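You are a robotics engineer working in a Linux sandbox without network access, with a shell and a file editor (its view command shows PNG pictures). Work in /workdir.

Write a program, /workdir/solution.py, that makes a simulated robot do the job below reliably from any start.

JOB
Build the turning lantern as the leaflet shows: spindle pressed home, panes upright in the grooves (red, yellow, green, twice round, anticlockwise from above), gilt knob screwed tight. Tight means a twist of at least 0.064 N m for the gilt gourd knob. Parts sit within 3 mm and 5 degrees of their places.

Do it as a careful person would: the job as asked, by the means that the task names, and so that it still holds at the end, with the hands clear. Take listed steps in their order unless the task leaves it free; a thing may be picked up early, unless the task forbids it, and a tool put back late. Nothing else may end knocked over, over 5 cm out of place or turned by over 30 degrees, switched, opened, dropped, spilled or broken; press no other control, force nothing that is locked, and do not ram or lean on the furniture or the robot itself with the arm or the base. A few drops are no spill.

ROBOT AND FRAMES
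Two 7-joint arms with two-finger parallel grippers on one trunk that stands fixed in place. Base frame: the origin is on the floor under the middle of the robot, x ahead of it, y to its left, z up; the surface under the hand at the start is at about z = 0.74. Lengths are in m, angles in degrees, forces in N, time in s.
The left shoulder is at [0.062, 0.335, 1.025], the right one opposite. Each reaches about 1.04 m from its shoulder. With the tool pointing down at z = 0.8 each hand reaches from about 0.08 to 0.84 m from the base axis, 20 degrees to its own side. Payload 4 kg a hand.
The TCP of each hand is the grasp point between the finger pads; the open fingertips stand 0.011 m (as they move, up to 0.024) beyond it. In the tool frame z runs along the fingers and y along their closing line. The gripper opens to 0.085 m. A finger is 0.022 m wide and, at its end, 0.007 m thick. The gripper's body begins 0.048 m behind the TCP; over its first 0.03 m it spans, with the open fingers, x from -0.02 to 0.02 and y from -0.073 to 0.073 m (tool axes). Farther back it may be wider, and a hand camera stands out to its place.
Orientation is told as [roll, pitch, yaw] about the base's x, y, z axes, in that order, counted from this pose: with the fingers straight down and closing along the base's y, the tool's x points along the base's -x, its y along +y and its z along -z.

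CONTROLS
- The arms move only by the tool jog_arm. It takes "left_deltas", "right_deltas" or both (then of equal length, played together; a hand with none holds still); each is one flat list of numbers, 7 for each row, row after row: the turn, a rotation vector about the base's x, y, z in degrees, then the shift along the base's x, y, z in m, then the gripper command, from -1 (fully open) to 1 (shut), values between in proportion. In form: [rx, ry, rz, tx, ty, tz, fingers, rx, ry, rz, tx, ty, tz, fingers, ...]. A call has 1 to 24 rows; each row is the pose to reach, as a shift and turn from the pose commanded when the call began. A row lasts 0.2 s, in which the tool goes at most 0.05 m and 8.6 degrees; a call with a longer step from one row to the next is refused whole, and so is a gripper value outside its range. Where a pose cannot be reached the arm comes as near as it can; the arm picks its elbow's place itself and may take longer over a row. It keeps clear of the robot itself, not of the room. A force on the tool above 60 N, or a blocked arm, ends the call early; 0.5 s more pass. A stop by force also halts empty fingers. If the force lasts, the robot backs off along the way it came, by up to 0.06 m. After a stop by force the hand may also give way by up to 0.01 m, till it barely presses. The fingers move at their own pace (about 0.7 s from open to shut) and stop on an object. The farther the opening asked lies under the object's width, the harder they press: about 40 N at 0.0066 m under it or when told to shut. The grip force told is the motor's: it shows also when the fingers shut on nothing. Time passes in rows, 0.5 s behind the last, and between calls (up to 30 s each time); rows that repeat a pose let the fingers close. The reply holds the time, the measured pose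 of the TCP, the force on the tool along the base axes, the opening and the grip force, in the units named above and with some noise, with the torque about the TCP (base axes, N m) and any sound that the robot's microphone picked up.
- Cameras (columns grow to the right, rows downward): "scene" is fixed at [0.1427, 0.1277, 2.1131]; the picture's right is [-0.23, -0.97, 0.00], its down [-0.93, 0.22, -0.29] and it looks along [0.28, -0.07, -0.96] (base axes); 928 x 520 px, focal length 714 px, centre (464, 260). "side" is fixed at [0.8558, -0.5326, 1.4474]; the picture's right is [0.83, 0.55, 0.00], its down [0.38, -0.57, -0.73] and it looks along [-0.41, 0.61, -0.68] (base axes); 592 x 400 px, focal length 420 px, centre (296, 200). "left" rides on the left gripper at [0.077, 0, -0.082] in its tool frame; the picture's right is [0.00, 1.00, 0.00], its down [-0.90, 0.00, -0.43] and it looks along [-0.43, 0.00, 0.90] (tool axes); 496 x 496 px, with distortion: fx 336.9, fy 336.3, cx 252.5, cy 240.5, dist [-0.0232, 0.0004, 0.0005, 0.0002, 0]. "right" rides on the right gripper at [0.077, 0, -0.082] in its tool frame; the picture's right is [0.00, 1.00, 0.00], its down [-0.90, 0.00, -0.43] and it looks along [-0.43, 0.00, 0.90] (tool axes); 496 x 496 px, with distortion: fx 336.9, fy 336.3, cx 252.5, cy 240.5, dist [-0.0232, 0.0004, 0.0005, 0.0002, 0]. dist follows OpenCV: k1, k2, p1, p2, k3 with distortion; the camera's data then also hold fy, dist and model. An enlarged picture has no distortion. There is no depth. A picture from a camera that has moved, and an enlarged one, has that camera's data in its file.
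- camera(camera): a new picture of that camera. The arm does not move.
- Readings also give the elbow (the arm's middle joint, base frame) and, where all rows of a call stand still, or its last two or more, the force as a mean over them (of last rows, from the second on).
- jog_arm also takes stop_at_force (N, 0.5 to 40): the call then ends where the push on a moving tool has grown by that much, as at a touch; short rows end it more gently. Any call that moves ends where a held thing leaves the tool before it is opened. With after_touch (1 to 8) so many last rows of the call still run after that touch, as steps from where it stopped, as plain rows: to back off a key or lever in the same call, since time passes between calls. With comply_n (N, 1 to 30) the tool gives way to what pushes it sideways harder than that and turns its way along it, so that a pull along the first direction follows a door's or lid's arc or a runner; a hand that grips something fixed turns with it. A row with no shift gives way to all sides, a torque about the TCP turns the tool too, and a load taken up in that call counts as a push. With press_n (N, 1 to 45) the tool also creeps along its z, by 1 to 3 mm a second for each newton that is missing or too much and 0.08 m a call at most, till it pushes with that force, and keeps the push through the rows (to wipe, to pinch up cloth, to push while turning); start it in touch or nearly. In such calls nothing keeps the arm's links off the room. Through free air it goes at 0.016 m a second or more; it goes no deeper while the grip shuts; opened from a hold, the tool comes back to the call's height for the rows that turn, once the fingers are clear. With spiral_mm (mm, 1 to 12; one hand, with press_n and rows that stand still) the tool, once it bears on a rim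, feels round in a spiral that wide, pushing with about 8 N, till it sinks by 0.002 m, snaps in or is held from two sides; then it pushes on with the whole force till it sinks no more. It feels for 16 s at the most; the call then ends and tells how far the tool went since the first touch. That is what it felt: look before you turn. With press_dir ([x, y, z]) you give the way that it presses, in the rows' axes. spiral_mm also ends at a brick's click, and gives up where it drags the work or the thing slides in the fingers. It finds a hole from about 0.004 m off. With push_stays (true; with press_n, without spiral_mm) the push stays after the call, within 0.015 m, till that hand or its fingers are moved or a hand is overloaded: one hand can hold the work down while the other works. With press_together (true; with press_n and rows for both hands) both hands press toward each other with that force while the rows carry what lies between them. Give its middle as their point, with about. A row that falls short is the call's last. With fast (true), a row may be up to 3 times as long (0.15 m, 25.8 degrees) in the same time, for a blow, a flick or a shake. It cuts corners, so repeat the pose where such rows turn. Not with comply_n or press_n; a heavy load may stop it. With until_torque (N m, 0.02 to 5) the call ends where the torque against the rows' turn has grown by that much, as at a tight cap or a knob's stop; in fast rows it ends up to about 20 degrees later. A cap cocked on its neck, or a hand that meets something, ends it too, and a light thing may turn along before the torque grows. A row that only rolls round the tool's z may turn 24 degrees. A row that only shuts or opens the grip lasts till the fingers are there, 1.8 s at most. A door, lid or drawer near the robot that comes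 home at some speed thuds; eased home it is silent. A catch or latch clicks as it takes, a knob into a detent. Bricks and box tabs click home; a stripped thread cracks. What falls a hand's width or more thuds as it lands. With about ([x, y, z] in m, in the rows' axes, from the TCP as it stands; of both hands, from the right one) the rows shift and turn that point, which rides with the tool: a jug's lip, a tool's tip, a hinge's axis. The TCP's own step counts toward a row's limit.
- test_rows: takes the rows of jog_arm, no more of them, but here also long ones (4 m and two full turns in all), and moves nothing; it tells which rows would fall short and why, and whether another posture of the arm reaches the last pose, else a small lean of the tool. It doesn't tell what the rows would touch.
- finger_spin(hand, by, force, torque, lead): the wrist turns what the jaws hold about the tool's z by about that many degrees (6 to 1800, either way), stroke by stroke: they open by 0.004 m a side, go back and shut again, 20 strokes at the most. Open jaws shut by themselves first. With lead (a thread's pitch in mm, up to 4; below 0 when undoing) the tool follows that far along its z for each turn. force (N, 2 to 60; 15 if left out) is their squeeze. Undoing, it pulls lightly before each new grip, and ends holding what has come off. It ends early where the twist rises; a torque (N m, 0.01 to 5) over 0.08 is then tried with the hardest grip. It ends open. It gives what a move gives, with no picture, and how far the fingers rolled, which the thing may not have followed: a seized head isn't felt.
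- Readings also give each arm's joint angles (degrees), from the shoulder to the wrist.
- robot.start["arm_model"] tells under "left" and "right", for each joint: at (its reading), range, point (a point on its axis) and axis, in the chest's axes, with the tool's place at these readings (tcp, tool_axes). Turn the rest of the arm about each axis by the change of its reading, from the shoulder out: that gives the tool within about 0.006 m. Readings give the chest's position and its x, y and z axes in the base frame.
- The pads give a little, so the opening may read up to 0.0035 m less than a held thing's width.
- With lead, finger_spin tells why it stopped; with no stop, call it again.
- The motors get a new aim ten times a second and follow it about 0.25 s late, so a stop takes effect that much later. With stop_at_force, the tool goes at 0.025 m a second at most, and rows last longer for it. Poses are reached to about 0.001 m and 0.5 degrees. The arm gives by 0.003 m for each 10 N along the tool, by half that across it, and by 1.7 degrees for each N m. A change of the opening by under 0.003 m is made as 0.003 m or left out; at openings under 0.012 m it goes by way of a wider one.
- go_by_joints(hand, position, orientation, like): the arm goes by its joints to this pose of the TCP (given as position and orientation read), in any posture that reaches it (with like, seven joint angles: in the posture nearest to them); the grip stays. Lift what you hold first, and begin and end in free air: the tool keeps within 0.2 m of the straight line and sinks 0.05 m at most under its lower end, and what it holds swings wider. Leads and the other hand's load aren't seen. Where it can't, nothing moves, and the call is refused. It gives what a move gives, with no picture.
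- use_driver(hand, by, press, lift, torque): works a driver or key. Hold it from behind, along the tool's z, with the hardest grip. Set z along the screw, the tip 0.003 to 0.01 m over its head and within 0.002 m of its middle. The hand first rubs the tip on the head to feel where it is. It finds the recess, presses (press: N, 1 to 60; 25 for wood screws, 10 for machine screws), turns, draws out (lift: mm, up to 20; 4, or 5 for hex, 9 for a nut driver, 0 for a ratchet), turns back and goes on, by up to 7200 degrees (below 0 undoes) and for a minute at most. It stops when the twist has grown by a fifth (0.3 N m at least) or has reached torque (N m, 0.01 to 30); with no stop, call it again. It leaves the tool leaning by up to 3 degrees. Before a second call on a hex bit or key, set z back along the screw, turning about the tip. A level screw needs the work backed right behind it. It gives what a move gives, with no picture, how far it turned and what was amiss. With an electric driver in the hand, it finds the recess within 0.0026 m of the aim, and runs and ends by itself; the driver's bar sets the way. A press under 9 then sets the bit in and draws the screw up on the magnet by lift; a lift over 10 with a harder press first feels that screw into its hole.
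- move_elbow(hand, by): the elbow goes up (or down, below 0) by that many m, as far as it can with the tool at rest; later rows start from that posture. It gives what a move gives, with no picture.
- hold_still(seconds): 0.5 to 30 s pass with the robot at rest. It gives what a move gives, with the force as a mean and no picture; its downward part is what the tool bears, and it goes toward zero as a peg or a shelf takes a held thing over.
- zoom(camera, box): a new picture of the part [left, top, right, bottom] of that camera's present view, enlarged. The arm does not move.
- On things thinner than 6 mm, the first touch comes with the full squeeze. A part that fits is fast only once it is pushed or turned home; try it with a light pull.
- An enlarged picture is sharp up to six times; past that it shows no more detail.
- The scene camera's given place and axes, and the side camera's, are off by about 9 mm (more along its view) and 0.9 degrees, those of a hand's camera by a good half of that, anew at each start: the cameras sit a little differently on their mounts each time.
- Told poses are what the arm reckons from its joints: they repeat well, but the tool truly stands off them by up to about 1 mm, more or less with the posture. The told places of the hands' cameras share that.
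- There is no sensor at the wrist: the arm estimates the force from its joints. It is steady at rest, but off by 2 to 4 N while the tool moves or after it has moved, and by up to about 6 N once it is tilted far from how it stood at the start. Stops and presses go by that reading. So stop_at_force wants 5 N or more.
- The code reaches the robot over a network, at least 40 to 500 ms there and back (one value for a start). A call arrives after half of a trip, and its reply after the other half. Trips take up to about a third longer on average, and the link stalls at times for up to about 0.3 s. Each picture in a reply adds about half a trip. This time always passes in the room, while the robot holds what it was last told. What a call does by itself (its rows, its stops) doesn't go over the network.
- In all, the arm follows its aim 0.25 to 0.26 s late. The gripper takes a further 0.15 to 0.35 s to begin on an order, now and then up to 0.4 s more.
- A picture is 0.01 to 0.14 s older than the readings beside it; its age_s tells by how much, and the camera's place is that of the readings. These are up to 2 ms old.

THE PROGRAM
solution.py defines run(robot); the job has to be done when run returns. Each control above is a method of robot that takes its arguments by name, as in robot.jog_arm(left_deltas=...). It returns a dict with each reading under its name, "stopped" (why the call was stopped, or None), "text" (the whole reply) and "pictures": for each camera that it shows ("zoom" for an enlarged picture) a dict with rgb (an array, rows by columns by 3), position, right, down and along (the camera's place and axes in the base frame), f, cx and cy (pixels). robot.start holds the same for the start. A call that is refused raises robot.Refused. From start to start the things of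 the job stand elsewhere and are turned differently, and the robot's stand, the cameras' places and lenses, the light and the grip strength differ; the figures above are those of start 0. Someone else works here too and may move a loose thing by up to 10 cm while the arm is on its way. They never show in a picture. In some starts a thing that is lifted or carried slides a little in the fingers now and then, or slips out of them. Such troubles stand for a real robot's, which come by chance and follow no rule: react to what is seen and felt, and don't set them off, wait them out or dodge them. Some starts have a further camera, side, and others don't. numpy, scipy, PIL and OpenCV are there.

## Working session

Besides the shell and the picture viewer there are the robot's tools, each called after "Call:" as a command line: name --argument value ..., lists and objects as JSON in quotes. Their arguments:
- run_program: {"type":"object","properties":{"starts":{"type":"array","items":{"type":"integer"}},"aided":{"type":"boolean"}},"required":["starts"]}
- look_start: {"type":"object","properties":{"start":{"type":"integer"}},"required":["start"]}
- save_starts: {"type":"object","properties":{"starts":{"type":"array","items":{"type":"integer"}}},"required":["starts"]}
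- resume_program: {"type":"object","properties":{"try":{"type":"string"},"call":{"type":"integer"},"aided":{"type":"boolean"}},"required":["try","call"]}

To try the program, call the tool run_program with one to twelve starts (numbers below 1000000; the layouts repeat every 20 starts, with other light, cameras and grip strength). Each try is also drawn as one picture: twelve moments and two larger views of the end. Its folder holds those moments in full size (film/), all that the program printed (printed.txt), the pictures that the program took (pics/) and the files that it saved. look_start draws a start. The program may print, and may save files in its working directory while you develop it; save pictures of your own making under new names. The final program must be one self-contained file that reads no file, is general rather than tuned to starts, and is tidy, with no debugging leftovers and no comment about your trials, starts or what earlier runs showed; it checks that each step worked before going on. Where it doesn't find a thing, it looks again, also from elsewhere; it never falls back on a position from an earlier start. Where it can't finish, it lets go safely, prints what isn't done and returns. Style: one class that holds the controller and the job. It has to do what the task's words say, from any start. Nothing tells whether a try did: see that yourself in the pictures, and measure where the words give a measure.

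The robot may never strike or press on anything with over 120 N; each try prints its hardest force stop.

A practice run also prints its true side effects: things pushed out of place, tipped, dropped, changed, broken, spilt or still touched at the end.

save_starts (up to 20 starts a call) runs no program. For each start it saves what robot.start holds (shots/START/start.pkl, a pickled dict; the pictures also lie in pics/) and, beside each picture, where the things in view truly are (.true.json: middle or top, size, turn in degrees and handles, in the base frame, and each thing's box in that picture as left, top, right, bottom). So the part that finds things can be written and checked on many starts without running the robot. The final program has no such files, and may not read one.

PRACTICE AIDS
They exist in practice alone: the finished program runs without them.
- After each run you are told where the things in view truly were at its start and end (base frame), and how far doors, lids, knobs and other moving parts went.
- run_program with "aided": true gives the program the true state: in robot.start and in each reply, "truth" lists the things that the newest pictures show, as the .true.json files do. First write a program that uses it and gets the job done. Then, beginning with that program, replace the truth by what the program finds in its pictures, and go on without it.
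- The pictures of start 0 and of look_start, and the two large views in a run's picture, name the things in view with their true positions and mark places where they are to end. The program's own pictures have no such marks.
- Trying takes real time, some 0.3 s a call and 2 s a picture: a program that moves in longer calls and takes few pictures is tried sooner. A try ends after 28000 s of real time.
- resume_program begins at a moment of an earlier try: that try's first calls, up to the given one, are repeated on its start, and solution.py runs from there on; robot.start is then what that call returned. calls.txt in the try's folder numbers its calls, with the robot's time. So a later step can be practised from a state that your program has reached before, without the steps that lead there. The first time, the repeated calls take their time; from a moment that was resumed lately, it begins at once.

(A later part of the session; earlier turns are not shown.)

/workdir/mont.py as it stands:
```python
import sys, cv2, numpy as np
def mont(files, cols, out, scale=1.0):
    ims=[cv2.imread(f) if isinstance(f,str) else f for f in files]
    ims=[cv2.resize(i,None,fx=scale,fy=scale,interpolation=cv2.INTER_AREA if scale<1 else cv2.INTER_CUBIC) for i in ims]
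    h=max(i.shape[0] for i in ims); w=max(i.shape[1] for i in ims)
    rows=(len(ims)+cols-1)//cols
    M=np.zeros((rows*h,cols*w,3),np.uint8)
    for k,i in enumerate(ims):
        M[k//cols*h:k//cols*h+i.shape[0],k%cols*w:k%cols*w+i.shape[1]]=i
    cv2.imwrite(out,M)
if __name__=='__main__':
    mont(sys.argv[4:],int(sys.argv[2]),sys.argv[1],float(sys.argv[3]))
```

```bash
cd /workdir; cat > solution.py <<'E'
import numpy as np, pickle, cv2
def run(robot):
    for h,s,like in (('left',1,[-10,15,0,85,0,80,-80]),('right',-1,[-10,15,0,85,0,80,-80])):
        try:
            r=robot.go_by_joints(hand=h,position=[.46,.40*s,1.10],orientation=[0,0,-90*s],like=like)
            print(h,r['time_s'],r[h+'_position'],r[h+'_orientation'],r[h+'_joint angles'],r['stopped'])
        except robot.Refused as e: print('refused',h,e); r=robot.hold_still(seconds=.5)
    P={c:robot.camera(camera=c) for c in ('scene',)}
    P.update({c:robot.zoom(camera=c,box=[0,0,496,496]) for c in ('left','right')})
    pickle.dump(({c:list(p['pictures'].values())[0] for c,p in P.items()},{c:p.get('truth') for c,p in P.items()},{k:v for k,v in r.items() if k!='pictures'}),open('survey.pkl','wb'))
    if abs(robot.start['left_position'][0]-.4385)<.002 or abs(robot.start['left_position'][0]-.4541)<.002:
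        for d in ([0,0,0,.1,0,-.1,-1],[0,0,0,.1,0,-.1,-1,0,0,0,.5,0,0,-1],[-100,0,0,0,0,-.2,-1],[0,0,-170,0,0,0,-1]):
            t=robot.test_rows(left_deltas=d); print({k:v for k,v in t.items()})
E
```

```text
(no output)
```

Call:
run_program --starts '[20,21,22,23,24,25,26,27,28,29]' --aided true

```text
start 20: the program ran to its end; ended at 20 s after 9 calls; force stops 0; side effects: none; picture: runs/008_start20/film.png
truly, at the start (base frame, m): lantern base middle [0.482, 0.007, 0.758], turned -93.0 degrees; battery tea light middle [0.292, -0.008, 0.757], turned -157.0 degrees; battery tea light middle [0.408, 0.17, 0.757], turned 96.0 degrees; battery tea light middle [0.311, 0.118, 0.757], turned 123.0 degrees; paper carp wheel middle [0.397, -0.214, 0.768], turned 144.0 degrees; grooved lantern post middle [0.584, 0.356, 0.818], turned -90.0 degrees; grooved lantern post middle [0.583, 0.301, 0.818], turned -90.0 degrees; grooved lantern post middle [0.583, 0.246, 0.818], turned -90.0 degrees; grooved lantern post middle [0.644, 0.356, 0.818], turned -90.0 degrees; grooved lantern post middle [0.643, 0.301, 0.818], turned -90.0 degrees; grooved lantern post middle [0.643, 0.246, 0.818], turned -90.0 degrees; red lantern pane middle [0.52, -0.246, 0.798], turned -68.0 degrees; yellow lantern pane middle [0.556, -0.335, 0.798], turned -68.0 degrees; green lantern pane middle [0.571, -0.225, 0.798], turned -68.0 degrees; red lantern pane middle [0.607, -0.314, 0.798], turned -68.0 degrees; yellow lantern pane middle [0.622, -0.205, 0.798], turned -68.0 degrees
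truly, at the end (base frame, m): lantern base middle [0.482, 0.007, 0.758], turned -93.0 degrees; battery tea light middle [0.292, -0.008, 0.757], turned -157.0 degrees; battery tea light middle [0.408, 0.17, 0.757], turned 96.0 degrees; battery tea light middle [0.311, 0.118, 0.757], turned 123.0 degrees; paper carp wheel middle [0.397, -0.214, 0.768], turned 144.0 degrees; grooved lantern post middle [0.584, 0.356, 0.818], turned -90.0 degrees; grooved lantern post middle [0.583, 0.301, 0.818], turned -90.0 degrees; grooved lantern post middle [0.583, 0.246, 0.818], turned -90.0 degrees; grooved lantern post middle [0.644, 0.356, 0.818], turned -90.0 degrees; grooved lantern post middle [0.643, 0.301, 0.818], turned -90.0 degrees; grooved lantern post middle [0.643, 0.246, 0.818], turned -90.0 degrees; red lantern pane middle [0.52, -0.246, 0.798], turned -68.0 degrees; yellow lantern pane middle [0.556, -0.335, 0.798], turned -68.0 degrees; green lantern pane middle [0.571, -0.225, 0.798], turned -68.0 degrees; red lantern pane middle [0.607, -0.314, 0.798], turned -68.0 degrees; yellow lantern pane middle [0.622, -0.205, 0.798], turned -68.0 degrees
ext': 'every row is in reach', 'every row is in reach': '', 'truth': [{'name': 'lantern base', 'centre': [0.482, 0.007, 0.758], 'size': [0.204, 0.177, 0.036], 'yaw': -93.0, 'tilt': 0, 'foot_top_z': [0.74, 0.776]}, {'name': 'battery tea light', 'centre': [0.292, -0.008, 0.757], 'size': [0.036, 0.036, 0.035], 'yaw': -157.0, 'tilt': 0, 'foot_top_z': [0.74, 0.775]}, {'name': 'battery tea light', 'centre': [0.408, 0.17, 0.757], 'size': [0.036, 0.036, 0.035], 'yaw': 96.0, 'tilt': 0, 'foot_top_z': [0.74, 0.775]}, {'name': 'battery tea light', 'centre': [0.311, 0.118, 0.757], 'size': [0.036, 0.036, 0.035], 'yaw': 123.0, 'tilt':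 0, 'foot_top_z': [0.74, 0.775]}, {'name': 'paper carp wheel', 'centre': [0.397, -0.214, 0.768], 'size': [0.08, 0.08, 0.057], 'yaw': 144.0, 'tilt': 0, 'foot_top_z': [0.74, 0.797]}, {'name': 'grooved lantern post', 'centre': [0.584, 0.356, 0.818], 'size': [0.015, 0.024, 0.145], 'yaw': -90.0, 'tilt': 0, 'foot_top_z': [0.746, 0.891]}, {'name': 'grooved lantern post', 'centre': [0.583, 0.301, 0.818], 'size': [0.015, 0.024, 0.145], 'yaw': -90.0, 'tilt': 0, 'foot_top_z': [0.746, 0.891]}, {'name': 'grooved lantern post', 'centre': [0.583, 0.246, 0.818], 'size': [0.015, 0.024, 0.145], 'yaw': -90.0, 'tilt': 0, 'foot_top_z': [0.746, 0.891]}, {'name': 'grooved lantern post', 'centre': [0.644, 0.356, 0.818], 'size': [0.015, 0.024, 0.145], 'yaw': -90.0, 'tilt': 0, 'foot_top_z': [0.746, 0.891]}, {'name': 'grooved lantern post', 'centre': [0.643, 0.301, 0.818], 'size': [0.015, 0.024, 0.145], 'yaw': -90.0, 'tilt': 0, 'foot_top_z': [0.746, 0.891]}, {'name': 'grooved lantern post', 'centre': [0.643, 0.246, 0.818], 'size': [0.015, 0.024, 0.145], 'yaw': -90.0, 'tilt': 0, 'foot_top_z': [0.746, 0.891]}, {'name': 'red lantern pane', 'centre': [0.52, -0.246, 0.798], 'size': [0.064, 0.003, 0.108], 'yaw': -68.0, 'tilt': 2, 'foot_top_z': [0.744, 0.852]}, {'name': 'yellow lantern pane', 'centre': [0.556, -0.335, 0.798], 'size': [0.064, 0.003, 0.108], 'yaw': -68.0, 'tilt': 2, 'foot_top_z': [0.744, 0.852]}, {'name': 'green lantern pane', 'centre': [0.571, -0.225, 0.798], 'size': [0.064, 0.003, 0.108], 'yaw': -68.0, 'tilt': 2, 'foot_top_z': [0.744, 0.852]}, {'name': 'red lantern pane', 'centre': [0.607, -0.314, 0.798], 'size': [0.064, 0.003, 0.108], 'yaw': -68.0, 'tilt': 2, 'foot_top_z': [0.744, 0.852]}, {'name': 'yellow lantern pane', 'centre': [0.622, -0.205, 0.798], 'size': [0.064, 0.003, 0.108], 'yaw':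 -68.0, 'tilt': 2, 'foot_top_z': [0.744, 0.852]}], 'pictures': {}}

start 21: the program ran to its end; ended at 25 s after 5 calls; force stops 0; side effects: none; picture: runs/008_start21/film.png
truly, at the start (base frame, m): lantern base middle [0.651, -0.043, 0.758], turned 6.0 degrees; battery tea light middle [0.395, -0.01, 0.757], turned 126.0 degrees; battery tea light middle [0.504, -0.007, 0.757], turned 2.0 degrees; battery tea light middle [0.443, -0.207, 0.757], turned -21.0 degrees; paper carp wheel middle [0.445, -0.348, 0.768], turned 38.0 degrees; grooved lantern post middle [0.652, 0.283, 0.818], turned -80.0 degrees; grooved lantern post middle [0.662, 0.229, 0.818], turned -80.0 degrees; grooved lantern post middle [0.671, 0.175, 0.818], turned -80.0 degrees; grooved lantern post middle [0.711, 0.294, 0.818], turned -80.0 degrees; grooved lantern post middle [0.721, 0.24, 0.818], turned -80.0 degrees; grooved lantern post middle [0.73, 0.186, 0.818], turned -80.0 degrees; red lantern pane middle [0.661, -0.244, 0.798], turned -97.0 degrees; yellow lantern pane middle [0.649, -0.339, 0.798], turned -97.0 degrees; green lantern pane middle [0.715, -0.25, 0.798], turned -97.0 degrees; red lantern pane middle [0.704, -0.346, 0.798], turned -97.0 degrees; yellow lantern pane middle [0.77, -0.257, 0.798], turned -97.0 degrees
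truly, at the end (base frame, m): lantern base middle [0.651, -0.043, 0.758], turned 6.0 degrees; battery tea light middle [0.395, -0.01, 0.757], turned 126.0 degrees; battery tea light middle [0.504, -0.007, 0.757], turned 2.0 degrees; battery tea light middle [0.443, -0.207, 0.757], turned -21.0 degrees; paper carp wheel middle [0.445, -0.348, 0.768], turned 38.0 degrees; grooved lantern post middle [0.652, 0.283, 0.818], turned -80.0 degrees; grooved lantern post middle [0.662, 0.229, 0.818], turned -80.0 degrees; grooved lantern post middle [0.671, 0.175, 0.818], turned -80.0 degrees; grooved lantern post middle [0.711, 0.294, 0.818], turned -80.0 degrees; grooved lantern post middle [0.721, 0.24, 0.818], turned -80.0 degrees; grooved lantern post middle [0.73, 0.186, 0.818], turned -80.0 degrees; red lantern pane middle [0.661, -0.244, 0.798], turned -97.0 degrees; yellow lantern pane middle [0.649, -0.339, 0.798], turned -97.0 degrees; green lantern pane middle [0.715, -0.25, 0.798], turned -97.0 degrees; red lantern pane middle [0.704, -0.346, 0.798], turned -97.0 degrees; yellow lantern pane middle [0.77, -0.257, 0.798], turned -97.0 degrees
left 12.0 [0.4603, 0.3997, 1.1001] [0.0, -0.1, -90.1] [-6.7, 12.6, 4.5, 82.1, -1.1, 85.3, -78.8] None
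right 23.9 [0.46, -0.4003, 1.1003] [0.0, 0.3, 90.2] [-6.4, 12.6, 4.5, 82.1, -0.7, 85.2, -78.8] None

start 22: the program ran to its end; ended at 25 s after 5 calls; force stops 0; side effects: none; picture: runs/008_start22/film.png
truly, at the start (base frame, m): lantern base middle [0.617, 0.037, 0.758], turned 4.0 degrees; battery tea light middle [0.444, 0.085, 0.757], turned -4.0 degrees; battery tea light middle [0.386, -0.238, 0.757], turned 31.0 degrees; battery tea light middle [0.454, -0.001, 0.757], turned 6.0 degrees; paper carp wheel middle [0.563, -0.127, 0.768], turned 17.0 degrees; grooved lantern post middle [0.594, 0.29, 0.818], turned -87.0 degrees; grooved lantern post middle [0.596, 0.235, 0.818], turned -87.0 degrees; grooved lantern post middle [0.599, 0.18, 0.818], turned -87.0 degrees; grooved lantern post middle [0.653, 0.293, 0.818], turned -87.0 degrees; grooved lantern post middle [0.656, 0.238, 0.818], turned -87.0 degrees; grooved lantern post middle [0.659, 0.183, 0.818], turned -87.0 degrees; red lantern pane middle [0.543, -0.249, 0.798], turned -95.0 degrees; yellow lantern pane middle [0.535, -0.345, 0.798], turned -95.0 degrees; green lantern pane middle [0.598, -0.254, 0.798], turned -95.0 degrees; red lantern pane middle [0.589, -0.349, 0.798], turned -95.0 degrees; yellow lantern pane middle [0.652, -0.258, 0.798], turned -95.0 degrees
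truly, at the end (base frame, m): lantern base middle [0.617, 0.037, 0.758], turned 4.0 degrees; battery tea light middle [0.444, 0.085, 0.757], turned -4.0 degrees; battery tea light middle [0.386, -0.238, 0.757], turned 31.0 degrees; battery tea light middle [0.454, -0.001, 0.757], turned 6.0 degrees; paper carp wheel middle [0.563, -0.127, 0.768], turned 17.0 degrees; grooved lantern post middle [0.594, 0.29, 0.818], turned -87.0 degrees; grooved lantern post middle [0.596, 0.235, 0.818], turned -87.0 degrees; grooved lantern post middle [0.599, 0.18, 0.818], turned -87.0 degrees; grooved lantern post middle [0.653, 0.293, 0.818], turned -87.0 degrees; grooved lantern post middle [0.656, 0.238, 0.818], turned -87.0 degrees; grooved lantern post middle [0.659, 0.183, 0.818], turned -87.0 degrees; red lantern pane middle [0.543, -0.249, 0.798], turned -95.0 degrees; yellow lantern pane middle [0.535, -0.345, 0.798], turned -95.0 degrees; green lantern pane middle [0.598, -0.254, 0.798], turned -95.0 degrees; red lantern pane middle [0.589, -0.349, 0.798], turned -95.0 degrees; yellow lantern pane middle [0.652, -0.258, 0.798], turned -95.0 degrees
left 11.8 [0.46, 0.4003, 1.0999] [0.1, 0.0, -90.1] [-6.4, 12.6, 5.0, 82.2, -1.1, 85.2, -78.6] None
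right 24.1 [0.4598, -0.3997, 1.0999] [-0.1, 0.0, 89.9] [-8.5, 12.6, 2.0, 82.1, -0.4, 85.2, -79.5] None

start 23: the program ran to its end; ended at 25 s after 5 calls; force stops 0; side effects: none; picture: runs/008_start23/film.png
truly, at the start (base frame, m): lantern base middle [0.62, -0.031, 0.758], turned -108.0 degrees; battery tea light middle [0.676, 0.161, 0.757], turned 159.0 degrees; battery tea light middle [0.461, 0.055, 0.757], turned -71.0 degrees; battery tea light middle [0.403, -0.296, 0.757], turned 113.0 degrees; paper carp wheel middle [0.4, -0.079, 0.768], turned 59.0 degrees; grooved lantern post middle [0.624, 0.37, 0.818], turned -102.0 degrees; grooved lantern post middle [0.612, 0.316, 0.818], turned -102.0 degrees; grooved lantern post middle [0.601, 0.263, 0.818], turned -102.0 degrees; grooved lantern post middle [0.682, 0.357, 0.818], turned -102.0 degrees; grooved lantern post middle [0.671, 0.304, 0.818], turned -102.0 degrees; grooved lantern post middle [0.659, 0.25, 0.818], turned -102.0 degrees; red lantern pane middle [0.552, -0.235, 0.798], turned -93.0 degrees; yellow lantern pane middle [0.548, -0.331, 0.798], turned -93.0 degrees; green lantern pane middle [0.607, -0.237, 0.798], turned -93.0 degrees; red lantern pane middle [0.603, -0.333, 0.798], turned -93.0 degrees; yellow lantern pane middle [0.662, -0.24, 0.798], turned -93.0 degrees
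truly, at the end (base frame, m): lantern base middle [0.62, -0.031, 0.758], turned -108.0 degrees; battery tea light middle [0.676, 0.161, 0.757], turned 159.0 degrees; battery tea light middle [0.461, 0.055, 0.757], turned -71.0 degrees; battery tea light middle [0.403, -0.296, 0.757], turned 113.0 degrees; paper carp wheel middle [0.4, -0.079, 0.768], turned 59.0 degrees; grooved lantern post middle [0.624, 0.37, 0.818], turned -102.0 degrees; grooved lantern post middle [0.612, 0.316, 0.818], turned -102.0 degrees; grooved lantern post middle [0.601, 0.263, 0.818], turned -102.0 degrees; grooved lantern post middle [0.682, 0.357, 0.818], turned -102.0 degrees; grooved lantern post middle [0.671, 0.304, 0.818], turned -102.0 degrees; grooved lantern post middle [0.659, 0.25, 0.818], turned -102.0 degrees; red lantern pane middle [0.552, -0.235, 0.798], turned -93.0 degrees; yellow lantern pane middle [0.548, -0.331, 0.798], turned -93.0 degrees; green lantern pane middle [0.607, -0.237, 0.798], turned -93.0 degrees; red lantern pane middle [0.603, -0.333, 0.798], turned -93.0 degrees; yellow lantern pane middle [0.662, -0.24, 0.798], turned -93.0 degrees
left 12.0 [0.4596, 0.4001, 1.0997] [-0.1, -0.1, -90.1] [-6.3, 12.7, 5.1, 82.0, -1.2, 85.5, -78.5] None
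right 24.0 [0.46, -0.3993, 1.1] [0.1, 0.3, 90.2] [-9.1, 12.8, 1.0, 81.9, 0.1, 85.4, -79.7] None

start 24: the program ran to its end; ended at 25 s after 5 calls; force stops 0; side effects: none; picture: runs/008_start24/film.png
truly, at the start (base frame, m): lantern base middle [0.504, 0.05, 0.758], turned 124.0 degrees; battery tea light middle [0.273, -0.008, 0.757], turned -91.0 degrees; battery tea light middle [0.33, 0.108, 0.757], turned -104.0 degrees; battery tea light middle [0.328, 0.023, 0.757], turned 101.0 degrees; paper carp wheel middle [0.375, -0.148, 0.768], turned -90.0 degrees; grooved lantern post middle [0.563, 0.4, 0.818], turned -104.0 degrees; grooved lantern post middle [0.549, 0.347, 0.818], turned -104.0 degrees; grooved lantern post middle [0.536, 0.294, 0.818], turned -104.0 degrees; grooved lantern post middle [0.621, 0.386, 0.818], turned -104.0 degrees; grooved lantern post middle [0.608, 0.332, 0.818], turned -104.0 degrees; grooved lantern post middle [0.594, 0.279, 0.818], turned -104.0 degrees; red lantern pane middle [0.473, -0.192, 0.798], turned -76.0 degrees; yellow lantern pane middle [0.496, -0.285, 0.798], turned -76.0 degrees; green lantern pane middle [0.526, -0.179, 0.798], turned -76.0 degrees; red lantern pane middle [0.549, -0.272, 0.798], turned -76.0 degrees; yellow lantern pane middle [0.58, -0.166, 0.798], turned -76.0 degrees
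truly, at the end (base frame, m): lantern base middle [0.504, 0.05, 0.758], turned 124.0 degrees; battery tea light middle [0.273, -0.008, 0.757], turned -91.0 degrees; battery tea light middle [0.33, 0.108, 0.757], turned -104.0 degrees; battery tea light middle [0.328, 0.023, 0.757], turned 101.0 degrees; paper carp wheel middle [0.375, -0.148, 0.768], turned -90.0 degrees; grooved lantern post middle [0.563, 0.4, 0.818], turned -104.0 degrees; grooved lantern post middle [0.549, 0.347, 0.818], turned -104.0 degrees; grooved lantern post middle [0.536, 0.294, 0.818], turned -104.0 degrees; grooved lantern post middle [0.621, 0.386, 0.818], turned -104.0 degrees; grooved lantern post middle [0.608, 0.332, 0.818], turned -104.0 degrees; grooved lantern post middle [0.594, 0.279, 0.818], turned -104.0 degrees; red lantern pane middle [0.473, -0.192, 0.798], turned -76.0 degrees; yellow lantern pane middle [0.496, -0.285, 0.798], turned -76.0 degrees; green lantern pane middle [0.526, -0.179, 0.798], turned -76.0 degrees; red lantern pane middle [0.549, -0.272, 0.798], turned -76.0 degrees; yellow lantern pane middle [0.58, -0.166, 0.798], turned -76.0 degrees
left 12.0 [0.4608, 0.3998, 1.1003] [0.1, -0.3, -90.2] [-7.9, 12.7, 3.1, 81.9, -1.0, 85.4, -78.8] None
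right 24.0 [0.4599, -0.3995, 1.1] [0.0, -0.1, 90.2] [-8.7, 12.7, 1.8, 82.0, -0.5, 85.3, -79.3] None

start 25: the program ran to its end; ended at 24 s after 9 calls; force stops 0; side effects: none; picture: runs/008_start25/film.png
truly, at the start (base frame, m): lantern base middle [0.654, -0.034, 0.758], turned 24.0 degrees; battery tea light middle [0.47, 0.04, 0.757], turned -124.0 degrees; battery tea light middle [0.44, -0.269, 0.757], turned 108.0 degrees; battery tea light middle [0.559, -0.347, 0.757], turned -15.0 degrees; paper carp wheel middle [0.432, -0.173, 0.768], turned 38.0 degrees; grooved lantern post middle [0.647, 0.311, 0.818], turned -74.0 degrees; grooved lantern post middle [0.662, 0.258, 0.818], turned -74.0 degrees; grooved lantern post middle [0.678, 0.205, 0.818], turned -74.0 degrees; grooved lantern post middle [0.705, 0.328, 0.818], turned -74.0 degrees; grooved lantern post middle [0.72, 0.275, 0.818], turned -74.0 degrees; grooved lantern post middle [0.735, 0.222, 0.818], turned -74.0 degrees; red lantern pane middle [0.625, -0.274, 0.798], turned -78.0 degrees; yellow lantern pane middle [0.644, -0.368, 0.798], turned -78.0 degrees; green lantern pane middle [0.678, -0.262, 0.798], turned -78.0 degrees; red lantern pane middle [0.698, -0.356, 0.798], turned -78.0 degrees; yellow lantern pane middle [0.732, -0.251, 0.798], turned -78.0 degrees
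truly, at the end (base frame, m): lantern base middle [0.654, -0.034, 0.758], turned 24.0 degrees; battery tea light middle [0.47, 0.04, 0.757], turned -124.0 degrees; battery tea light middle [0.44, -0.269, 0.757], turned 108.0 degrees; battery tea light middle [0.559, -0.347, 0.757], turned -15.0 degrees; paper carp wheel middle [0.432, -0.173, 0.768], turned 38.0 degrees; grooved lantern post middle [0.647, 0.311, 0.818], turned -74.0 degrees; grooved lantern post middle [0.662, 0.258, 0.818], turned -74.0 degrees; grooved lantern post middle [0.678, 0.205, 0.818], turned -74.0 degrees; grooved lantern post middle [0.705, 0.328, 0.818], turned -74.0 degrees; grooved lantern post middle [0.72, 0.275, 0.818], turned -74.0 degrees; grooved lantern post middle [0.735, 0.222, 0.818], turned -74.0 degrees; red lantern pane middle [0.625, -0.274, 0.798], turned -78.0 degrees; yellow lantern pane middle [0.644, -0.368, 0.798], turned -78.0 degrees; green lantern pane middle [0.678, -0.262, 0.798], turned -78.0 degrees; red lantern pane middle [0.698, -0.356, 0.798], turned -78.0 degrees; yellow lantern pane middle [0.732, -0.251, 0.798], turned -78.0 degrees
text': 'every row is in reach', 'every row is in reach': '', 'truth': [{'name': 'lantern base', 'centre': [0.654, -0.034, 0.758], 'size': [0.204, 0.177, 0.036], 'yaw': 24.0, 'tilt': 0, 'foot_top_z': [0.74, 0.776]}, {'name': 'battery tea light', 'centre': [0.47, 0.04, 0.757], 'size': [0.036, 0.036, 0.035], 'yaw': -124.0, 'tilt': 0, 'foot_top_z': [0.74, 0.775]}, {'name': 'battery tea light', 'centre': [0.44, -0.269, 0.757], 'size': [0.036, 0.036, 0.035], 'yaw': 108.0, 'tilt': 0, 'foot_top_z': [0.74, 0.775]}, {'name': 'battery tea light', 'centre': [0.559, -0.347, 0.757], 'size': [0.036, 0.036, 0.035], 'yaw': -15.0, 'tilt':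 0, 'foot_top_z': [0.74, 0.775]}, {'name': 'paper carp wheel', 'centre': [0.432, -0.173, 0.768], 'size': [0.08, 0.08, 0.057], 'yaw': 38.0, 'tilt': 0, 'foot_top_z': [0.74, 0.797]}, {'name': 'grooved lantern post', 'centre': [0.647, 0.311, 0.818], 'size': [0.015, 0.024, 0.145], 'yaw': -74.0, 'tilt': 0, 'foot_top_z': [0.746, 0.891]}, {'name': 'grooved lantern post', 'centre': [0.662, 0.258, 0.818], 'size': [0.015, 0.024, 0.145], 'yaw': -74.0, 'tilt': 0, 'foot_top_z': [0.746, 0.891]}, {'name': 'grooved lantern post', 'centre': [0.678, 0.205, 0.818], 'size': [0.015, 0.024, 0.145], 'yaw': -74.0, 'tilt': 0, 'foot_top_z': [0.746, 0.891]}, {'name': 'grooved lantern post', 'centre': [0.705, 0.328, 0.818], 'size': [0.015, 0.024, 0.145], 'yaw': -74.0, 'tilt': 0, 'foot_top_z': [0.746, 0.891]}, {'name': 'grooved lantern post', 'centre': [0.72, 0.275, 0.818], 'size': [0.015, 0.024, 0.145], 'yaw': -74.0, 'tilt': 0, 'foot_top_z': [0.746, 0.891]}, {'name': 'grooved lantern post', 'centre': [0.735, 0.222, 0.818], 'size': [0.015, 0.024, 0.145], 'yaw': -74.0, 'tilt': 0, 'foot_top_z': [0.746, 0.891]}, {'name': 'red lantern pane', 'centre': [0.625, -0.274, 0.798], 'size': [0.064, 0.003, 0.108], 'yaw': -78.0, 'tilt': 2, 'foot_top_z': [0.744, 0.852]}, {'name': 'yellow lantern pane', 'centre': [0.644, -0.368, 0.798], 'size': [0.064, 0.003, 0.108], 'yaw': -78.0, 'tilt': 2, 'foot_top_z': [0.744, 0.852]}, {'name': 'green lantern pane', 'centre': [0.678, -0.262, 0.798], 'size': [0.064, 0.003, 0.108], 'yaw': -78.0, 'tilt': 2, 'foot_top_z': [0.744, 0.852]}, {'name': 'red lantern pane', 'centre': [0.698, -0.356, 0.798], 'size': [0.064, 0.003, 0.108], 'yaw': -78.0, 'tilt': 2, 'foot_top_z': [0.744, 0.852]}, {'name': 'yellow lantern pane', 'centre': [0.732, -0.251, 0.798], 'size': [0.064, 0.003, 0.108], 'yaw':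 -78.0, 'tilt': 2, 'foot_top_z': [0.744, 0.852]}], 'pictures': {}}

start 26: the program ran to its end; ended at 25 s after 5 calls; force stops 0; side effects: none; picture: runs/008_start26/film.png
truly, at the start (base frame, m): lantern base middle [0.521, 0.063, 0.758], turned -178.0 degrees; battery tea light middle [0.327, 0.112, 0.757], turned -88.0 degrees; battery tea light middle [0.473, -0.094, 0.757], turned -135.0 degrees; battery tea light middle [0.252, 0.115, 0.757], turned 41.0 degrees; paper carp wheel middle [0.313, -0.002, 0.768], turned -178.0 degrees; grooved lantern post middle [0.523, 0.333, 0.818], turned -80.0 degrees; grooved lantern post middle [0.532, 0.278, 0.818], turned -80.0 degrees; grooved lantern post middle [0.541, 0.224, 0.818], turned -80.0 degrees; grooved lantern post middle [0.582, 0.343, 0.818], turned -80.0 degrees; grooved lantern post middle [0.591, 0.288, 0.818], turned -80.0 degrees; grooved lantern post middle [0.601, 0.234, 0.818], turned -80.0 degrees; red lantern pane middle [0.345, -0.203, 0.798], turned -110.0 degrees; yellow lantern pane middle [0.312, -0.293, 0.798], turned -110.0 degrees; green lantern pane middle [0.397, -0.222, 0.798], turned -110.0 degrees; red lantern pane middle [0.363, -0.312, 0.798], turned -110.0 degrees; yellow lantern pane middle [0.448, -0.241, 0.798], turned -110.0 degrees
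truly, at the end (base frame, m): lantern base middle [0.521, 0.063, 0.758], turned -178.0 degrees; battery tea light middle [0.327, 0.112, 0.757], turned -88.0 degrees; battery tea light middle [0.473, -0.094, 0.757], turned -135.0 degrees; battery tea light middle [0.252, 0.115, 0.757], turned 41.0 degrees; paper carp wheel middle [0.313, -0.002, 0.768], turned -178.0 degrees; grooved lantern post middle [0.523, 0.333, 0.818], turned -80.0 degrees; grooved lantern post middle [0.532, 0.278, 0.818], turned -80.0 degrees; grooved lantern post middle [0.541, 0.224, 0.818], turned -80.0 degrees; grooved lantern post middle [0.582, 0.343, 0.818], turned -80.0 degrees; grooved lantern post middle [0.591, 0.288, 0.818], turned -80.0 degrees; grooved lantern post middle [0.601, 0.234, 0.818], turned -80.0 degrees; red lantern pane middle [0.345, -0.203, 0.798], turned -110.0 degrees; yellow lantern pane middle [0.312, -0.293, 0.798], turned -110.0 degrees; green lantern pane middle [0.397, -0.222, 0.798], turned -110.0 degrees; red lantern pane middle [0.363, -0.312, 0.798], turned -110.0 degrees; yellow lantern pane middle [0.448, -0.241, 0.798], turned -110.0 degrees
left 11.8 [0.4598, 0.3998, 1.1001] [0.1, 0.1, -89.9] [-7.2, 12.5, 3.6, 82.2, -0.7, 85.1, -79.2] None
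right 24.1 [0.4602, -0.4, 1.0999] [0.2, 0.2, 89.9] [-10.2, 12.9, -0.4, 81.8, 0.3, 85.5, -80.3] None

start 27: the program ran to its end; ended at 16 s after 9 calls; force stops 0; side effects: none; picture: runs/008_start27/film.png
truly, at the start (base frame, m): lantern base middle [0.466, -0.018, 0.758], turned -86.0 degrees; battery tea light middle [0.33, -0.08, 0.757], turned -45.0 degrees; battery tea light middle [0.587, -0.169, 0.757], turned -70.0 degrees; battery tea light middle [0.267, -0.049, 0.757], turned -4.0 degrees; paper carp wheel middle [0.297, -0.253, 0.768], turned 59.0 degrees; grooved lantern post middle [0.496, 0.3, 0.818], turned -78.0 degrees; grooved lantern post middle [0.508, 0.246, 0.818], turned -78.0 degrees; grooved lantern post middle [0.52, 0.192, 0.818], turned -78.0 degrees; grooved lantern post middle [0.555, 0.313, 0.818], turned -78.0 degrees; grooved lantern post middle [0.567, 0.259, 0.818], turned -78.0 degrees; grooved lantern post middle [0.578, 0.205, 0.818], turned -78.0 degrees; red lantern pane middle [0.416, -0.277, 0.798], turned -96.0 degrees; yellow lantern pane middle [0.406, -0.372, 0.798], turned -96.0 degrees; green lantern pane middle [0.47, -0.282, 0.798], turned -96.0 degrees; red lantern pane middle [0.461, -0.378, 0.798], turned -96.0 degrees; yellow lantern pane middle [0.525, -0.288, 0.798], turned -96.0 degrees
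truly, at the end (base frame, m): lantern base middle [0.466, -0.018, 0.758], turned -86.0 degrees; battery tea light middle [0.33, -0.08, 0.757], turned -45.0 degrees; battery tea light middle [0.587, -0.169, 0.757], turned -70.0 degrees; battery tea light middle [0.267, -0.049, 0.757], turned -4.0 degrees; paper carp wheel middle [0.297, -0.253, 0.768], turned 59.0 degrees; grooved lantern post middle [0.496, 0.3, 0.818], turned -78.0 degrees; grooved lantern post middle [0.508, 0.246, 0.818], turned -78.0 degrees; grooved lantern post middle [0.52, 0.192, 0.818], turned -78.0 degrees; grooved lantern post middle [0.555, 0.313, 0.818], turned -78.0 degrees; grooved lantern post middle [0.567, 0.259, 0.818], turned -78.0 degrees; grooved lantern post middle [0.578, 0.205, 0.818], turned -78.0 degrees; red lantern pane middle [0.416, -0.277, 0.798], turned -96.0 degrees; yellow lantern pane middle [0.406, -0.372, 0.798], turned -96.0 degrees; green lantern pane middle [0.47, -0.282, 0.798], turned -96.0 degrees; red lantern pane middle [0.461, -0.378, 0.798], turned -96.0 degrees; yellow lantern pane middle [0.525, -0.288, 0.798], turned -96.0 degrees
 'text': 'every row is in reach', 'every row is in reach': '', 'truth': [{'name': 'lantern base', 'centre': [0.466, -0.018, 0.758], 'size': [0.204, 0.177, 0.036], 'yaw': -86.0, 'tilt': 0, 'foot_top_z': [0.74, 0.776]}, {'name': 'battery tea light', 'centre': [0.33, -0.08, 0.757], 'size': [0.036, 0.036, 0.035], 'yaw': -45.0, 'tilt': 0, 'foot_top_z': [0.74, 0.775]}, {'name': 'battery tea light', 'centre': [0.587, -0.169, 0.757], 'size': [0.036, 0.036, 0.035], 'yaw': -70.0, 'tilt': 0, 'foot_top_z': [0.74, 0.775]}, {'name': 'battery tea light', 'centre': [0.267, -0.049, 0.757], 'size': [0.036, 0.036, 0.035], 'yaw': -4.0, 'tilt':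 0, 'foot_top_z': [0.74, 0.775]}, {'name': 'paper carp wheel', 'centre': [0.297, -0.253, 0.768], 'size': [0.08, 0.08, 0.057], 'yaw': 59.0, 'tilt': 0, 'foot_top_z': [0.74, 0.797]}, {'name': 'grooved lantern post', 'centre': [0.496, 0.3, 0.818], 'size': [0.015, 0.024, 0.145], 'yaw': -78.0, 'tilt': 0, 'foot_top_z': [0.746, 0.891]}, {'name': 'grooved lantern post', 'centre': [0.508, 0.246, 0.818], 'size': [0.015, 0.024, 0.145], 'yaw': -78.0, 'tilt': 0, 'foot_top_z': [0.746, 0.891]}, {'name': 'grooved lantern post', 'centre': [0.52, 0.192, 0.818], 'size': [0.015, 0.024, 0.145], 'yaw': -78.0, 'tilt': 0, 'foot_top_z': [0.746, 0.891]}, {'name': 'grooved lantern post', 'centre': [0.555, 0.313, 0.818], 'size': [0.015, 0.024, 0.145], 'yaw': -78.0, 'tilt': 0, 'foot_top_z': [0.746, 0.891]}, {'name': 'grooved lantern post', 'centre': [0.567, 0.259, 0.818], 'size': [0.015, 0.024, 0.145], 'yaw': -78.0, 'tilt': 0, 'foot_top_z': [0.746, 0.891]}, {'name': 'grooved lantern post', 'centre': [0.578, 0.205, 0.818], 'size': [0.015, 0.024, 0.145], 'yaw': -78.0, 'tilt': 0, 'foot_top_z': [0.746, 0.891]}, {'name': 'red lantern pane', 'centre': [0.416, -0.277, 0.798], 'size': [0.064, 0.003, 0.108], 'yaw': -96.0, 'tilt': 2, 'foot_top_z': [0.744, 0.852]}, {'name': 'yellow lantern pane', 'centre': [0.406, -0.372, 0.798], 'size': [0.064, 0.003, 0.108], 'yaw': -96.0, 'tilt': 2, 'foot_top_z': [0.744, 0.852]}, {'name': 'green lantern pane', 'centre': [0.47, -0.282, 0.798], 'size': [0.064, 0.003, 0.108], 'yaw': -96.0, 'tilt': 2, 'foot_top_z': [0.744, 0.852]}, {'name': 'red lantern pane', 'centre': [0.461, -0.378, 0.798], 'size': [0.064, 0.003, 0.108], 'yaw': -96.0, 'tilt': 2, 'foot_top_z': [0.744, 0.852]}, {'name': 'yellow lantern pane', 'centre': [0.525, -0.288, 0.798], 'size': [0.064, 0.003, 0.108], 'yaw':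 -96.0, 'tilt': 2, 'foot_top_z': [0.744, 0.852]}], 'pictures': {}}

start 28: the program ran to its end; ended at 25 s after 5 calls; force stops 0; side effects: none; picture: runs/008_start28/film.png
truly, at the start (base frame, m): lantern base middle [0.516, -0.05, 0.758], turned 164.0 degrees; battery tea light middle [0.275, 0.097, 0.757], turned -48.0 degrees; battery tea light middle [0.492, 0.161, 0.757], turned 7.0 degrees; battery tea light middle [0.371, 0.157, 0.757], turned -54.0 degrees; paper carp wheel middle [0.288, -0.16, 0.768], turned 103.0 degrees; grooved lantern post middle [0.518, 0.376, 0.818], turned -96.0 degrees; grooved lantern post middle [0.513, 0.321, 0.818], turned -96.0 degrees; grooved lantern post middle [0.508, 0.267, 0.818], turned -96.0 degrees; grooved lantern post middle [0.578, 0.37, 0.818], turned -96.0 degrees; grooved lantern post middle [0.573, 0.316, 0.818], turned -96.0 degrees; grooved lantern post middle [0.567, 0.261, 0.818], turned -96.0 degrees; red lantern pane middle [0.386, -0.226, 0.798], turned -96.0 degrees; yellow lantern pane middle [0.375, -0.322, 0.798], turned -96.0 degrees; green lantern pane middle [0.44, -0.232, 0.798], turned -96.0 degrees; red lantern pane middle [0.43, -0.328, 0.798], turned -96.0 degrees; yellow lantern pane middle [0.495, -0.238, 0.798], turned -96.0 degrees
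truly, at the end (base frame, m): lantern base middle [0.516, -0.05, 0.758], turned 164.0 degrees; battery tea light middle [0.275, 0.097, 0.757], turned -48.0 degrees; battery tea light middle [0.492, 0.161, 0.757], turned 7.0 degrees; battery tea light middle [0.371, 0.157, 0.757], turned -54.0 degrees; paper carp wheel middle [0.288, -0.16, 0.768], turned 103.0 degrees; grooved lantern post middle [0.518, 0.376, 0.818], turned -96.0 degrees; grooved lantern post middle [0.513, 0.321, 0.818], turned -96.0 degrees; grooved lantern post middle [0.508, 0.267, 0.818], turned -96.0 degrees; grooved lantern post middle [0.578, 0.37, 0.818], turned -96.0 degrees; grooved lantern post middle [0.573, 0.316, 0.818], turned -96.0 degrees; grooved lantern post middle [0.567, 0.261, 0.818], turned -96.0 degrees; red lantern pane middle [0.386, -0.226, 0.798], turned -96.0 degrees; yellow lantern pane middle [0.375, -0.322, 0.798], turned -96.0 degrees; green lantern pane middle [0.44, -0.232, 0.798], turned -96.0 degrees; red lantern pane middle [0.43, -0.328, 0.798], turned -96.0 degrees; yellow lantern pane middle [0.495, -0.238, 0.798], turned -96.0 degrees
left 11.7 [0.4599, 0.4004, 1.0996] [-0.2, -0.1, -90.1] [-6.0, 12.8, 5.4, 82.0, -1.3, 85.5, -78.4] None
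right 23.7 [0.4601, -0.4005, 1.0998] [-0.2, -0.1, 90.0] [-8.4, 12.6, 2.3, 82.2, -0.6, 85.1, -79.2] None

start 29: the program ran to its end; ended at 24 s after 5 calls; force stops 0; side effects: none; picture: runs/008_start29/film.png
truly, at the start (base frame, m): lantern base middle [0.62, -0.009, 0.758], turned 18.0 degrees; battery tea light middle [0.415, -0.085, 0.757], turned -83.0 degrees; battery tea light middle [0.443, 0.019, 0.757], turned 123.0 degrees; battery tea light middle [0.435, -0.321, 0.757], turned 119.0 degrees; paper carp wheel middle [0.394, -0.189, 0.768], turned 149.0 degrees; grooved lantern post middle [0.616, 0.292, 0.818], turned -81.0 degrees; grooved lantern post middle [0.625, 0.237, 0.818], turned -81.0 degrees; grooved lantern post middle [0.633, 0.183, 0.818], turned -81.0 degrees; grooved lantern post middle [0.676, 0.301, 0.818], turned -81.0 degrees; grooved lantern post middle [0.684, 0.247, 0.818], turned -81.0 degrees; grooved lantern post middle [0.693, 0.192, 0.818], turned -81.0 degrees; red lantern pane middle [0.525, -0.228, 0.798], turned -99.0 degrees; yellow lantern pane middle [0.51, -0.323, 0.798], turned -99.0 degrees; green lantern pane middle [0.579, -0.237, 0.798], turned -99.0 degrees; red lantern pane middle [0.564, -0.332, 0.798], turned -99.0 degrees; yellow lantern pane middle [0.633, -0.245, 0.798], turned -99.0 degrees
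truly, at the end (base frame, m): lantern base middle [0.62, -0.009, 0.758], turned 18.0 degrees; battery tea light middle [0.415, -0.085, 0.757], turned -83.0 degrees; battery tea light middle [0.443, 0.019, 0.757], turned 123.0 degrees; battery tea light middle [0.435, -0.321, 0.757], turned 119.0 degrees; paper carp wheel middle [0.394, -0.189, 0.768], turned 149.0 degrees; grooved lantern post middle [0.616, 0.292, 0.818], turned -81.0 degrees; grooved lantern post middle [0.625, 0.237, 0.818], turned -81.0 degrees; grooved lantern post middle [0.633, 0.183, 0.818], turned -81.0 degrees; grooved lantern post middle [0.676, 0.301, 0.818], turned -81.0 degrees; grooved lantern post middle [0.684, 0.247, 0.818], turned -81.0 degrees; grooved lantern post middle [0.693, 0.192, 0.818], turned -81.0 degrees; red lantern pane middle [0.525, -0.228, 0.798], turned -99.0 degrees; yellow lantern pane middle [0.51, -0.323, 0.798], turned -99.0 degrees; green lantern pane middle [0.579, -0.237, 0.798], turned -99.0 degrees; red lantern pane middle [0.564, -0.332, 0.798], turned -99.0 degrees; yellow lantern pane middle [0.633, -0.245, 0.798], turned -99.0 degrees
left 11.8 [0.4604, 0.3999, 1.0995] [0.0, 0.1, -90.2] [-6.6, 12.7, 4.5, 82.1, -0.9, 85.2, -78.8] None
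right 23.5 [0.4602, -0.4002, 1.1004] [0.1, 0.2, 90.2] [-8.6, 12.8, 1.9, 81.8, -0.2, 85.5, -79.3] None
```

```bash
cd /workdir; sed -E "s/'truth': \[.*\], 'pictures'/'pictures'/" runs/008_start20/printed.txt | cut -c1-900; python3 - <<'E'
import pickle,numpy as np,cv2
from mont import mont
ims=[]
for k in range(20,30):
    P,T,r=pickle.load(open(f'runs/008_start{k}/survey.pkl','rb'))
    im=np.hstack([cv2.resize(P['scene']['rgb'],(885,496)),P['left']['rgb'],P['right']['rgb']])[...,::-1]; ims.append(cv2.resize(im,None,fx=.53,fy=.53,interpolation=cv2.INTER_AREA))
cv2.imwrite('v/a.png',np.vstack([np.hstack(ims[i:i+2]) for i in range(0,10,2)]))
E
```

```text
left 11.8 [0.4603, 0.3994, 1.0996] [0.0, 0.0, -90.1] [-7.4, 12.6, 3.4, 82.1, -0.7, 85.2, -79.1] None
right 16.7 [0.4598, -0.3999, 1.0998] [0.1, 0.0, 89.9] [-6.9, 12.7, 4.2, 82.0, -0.9, 85.4, -79.1] None
{'stopped': None, 'text': 'every row is in reach', 'every row is in reach': '', 'pictures': {}}
{'stopped': None, 'text': 'left hand would fall short: row 2 (row 2: joint 4 at its end (1 is at the shoulder); short by 0.251 m and 0.0 degrees; no clear posture reaches the last pose from here)', 'left hand would fall short': 'row 2 (row 2: joint 4 at its end (1 is at the shoulder); short by 0.251 m and 0.0 degrees; no clear posture reaches the last pose from here)', 'pictures': {}}
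{'stopped': None, 'text': 'every row is in reach', 'every row is in reach': '', 'pictures': {}}
{'stopped': None, 'text': 'every row is in reach', 'every row is in reach': '', 'pictures': {}}
```

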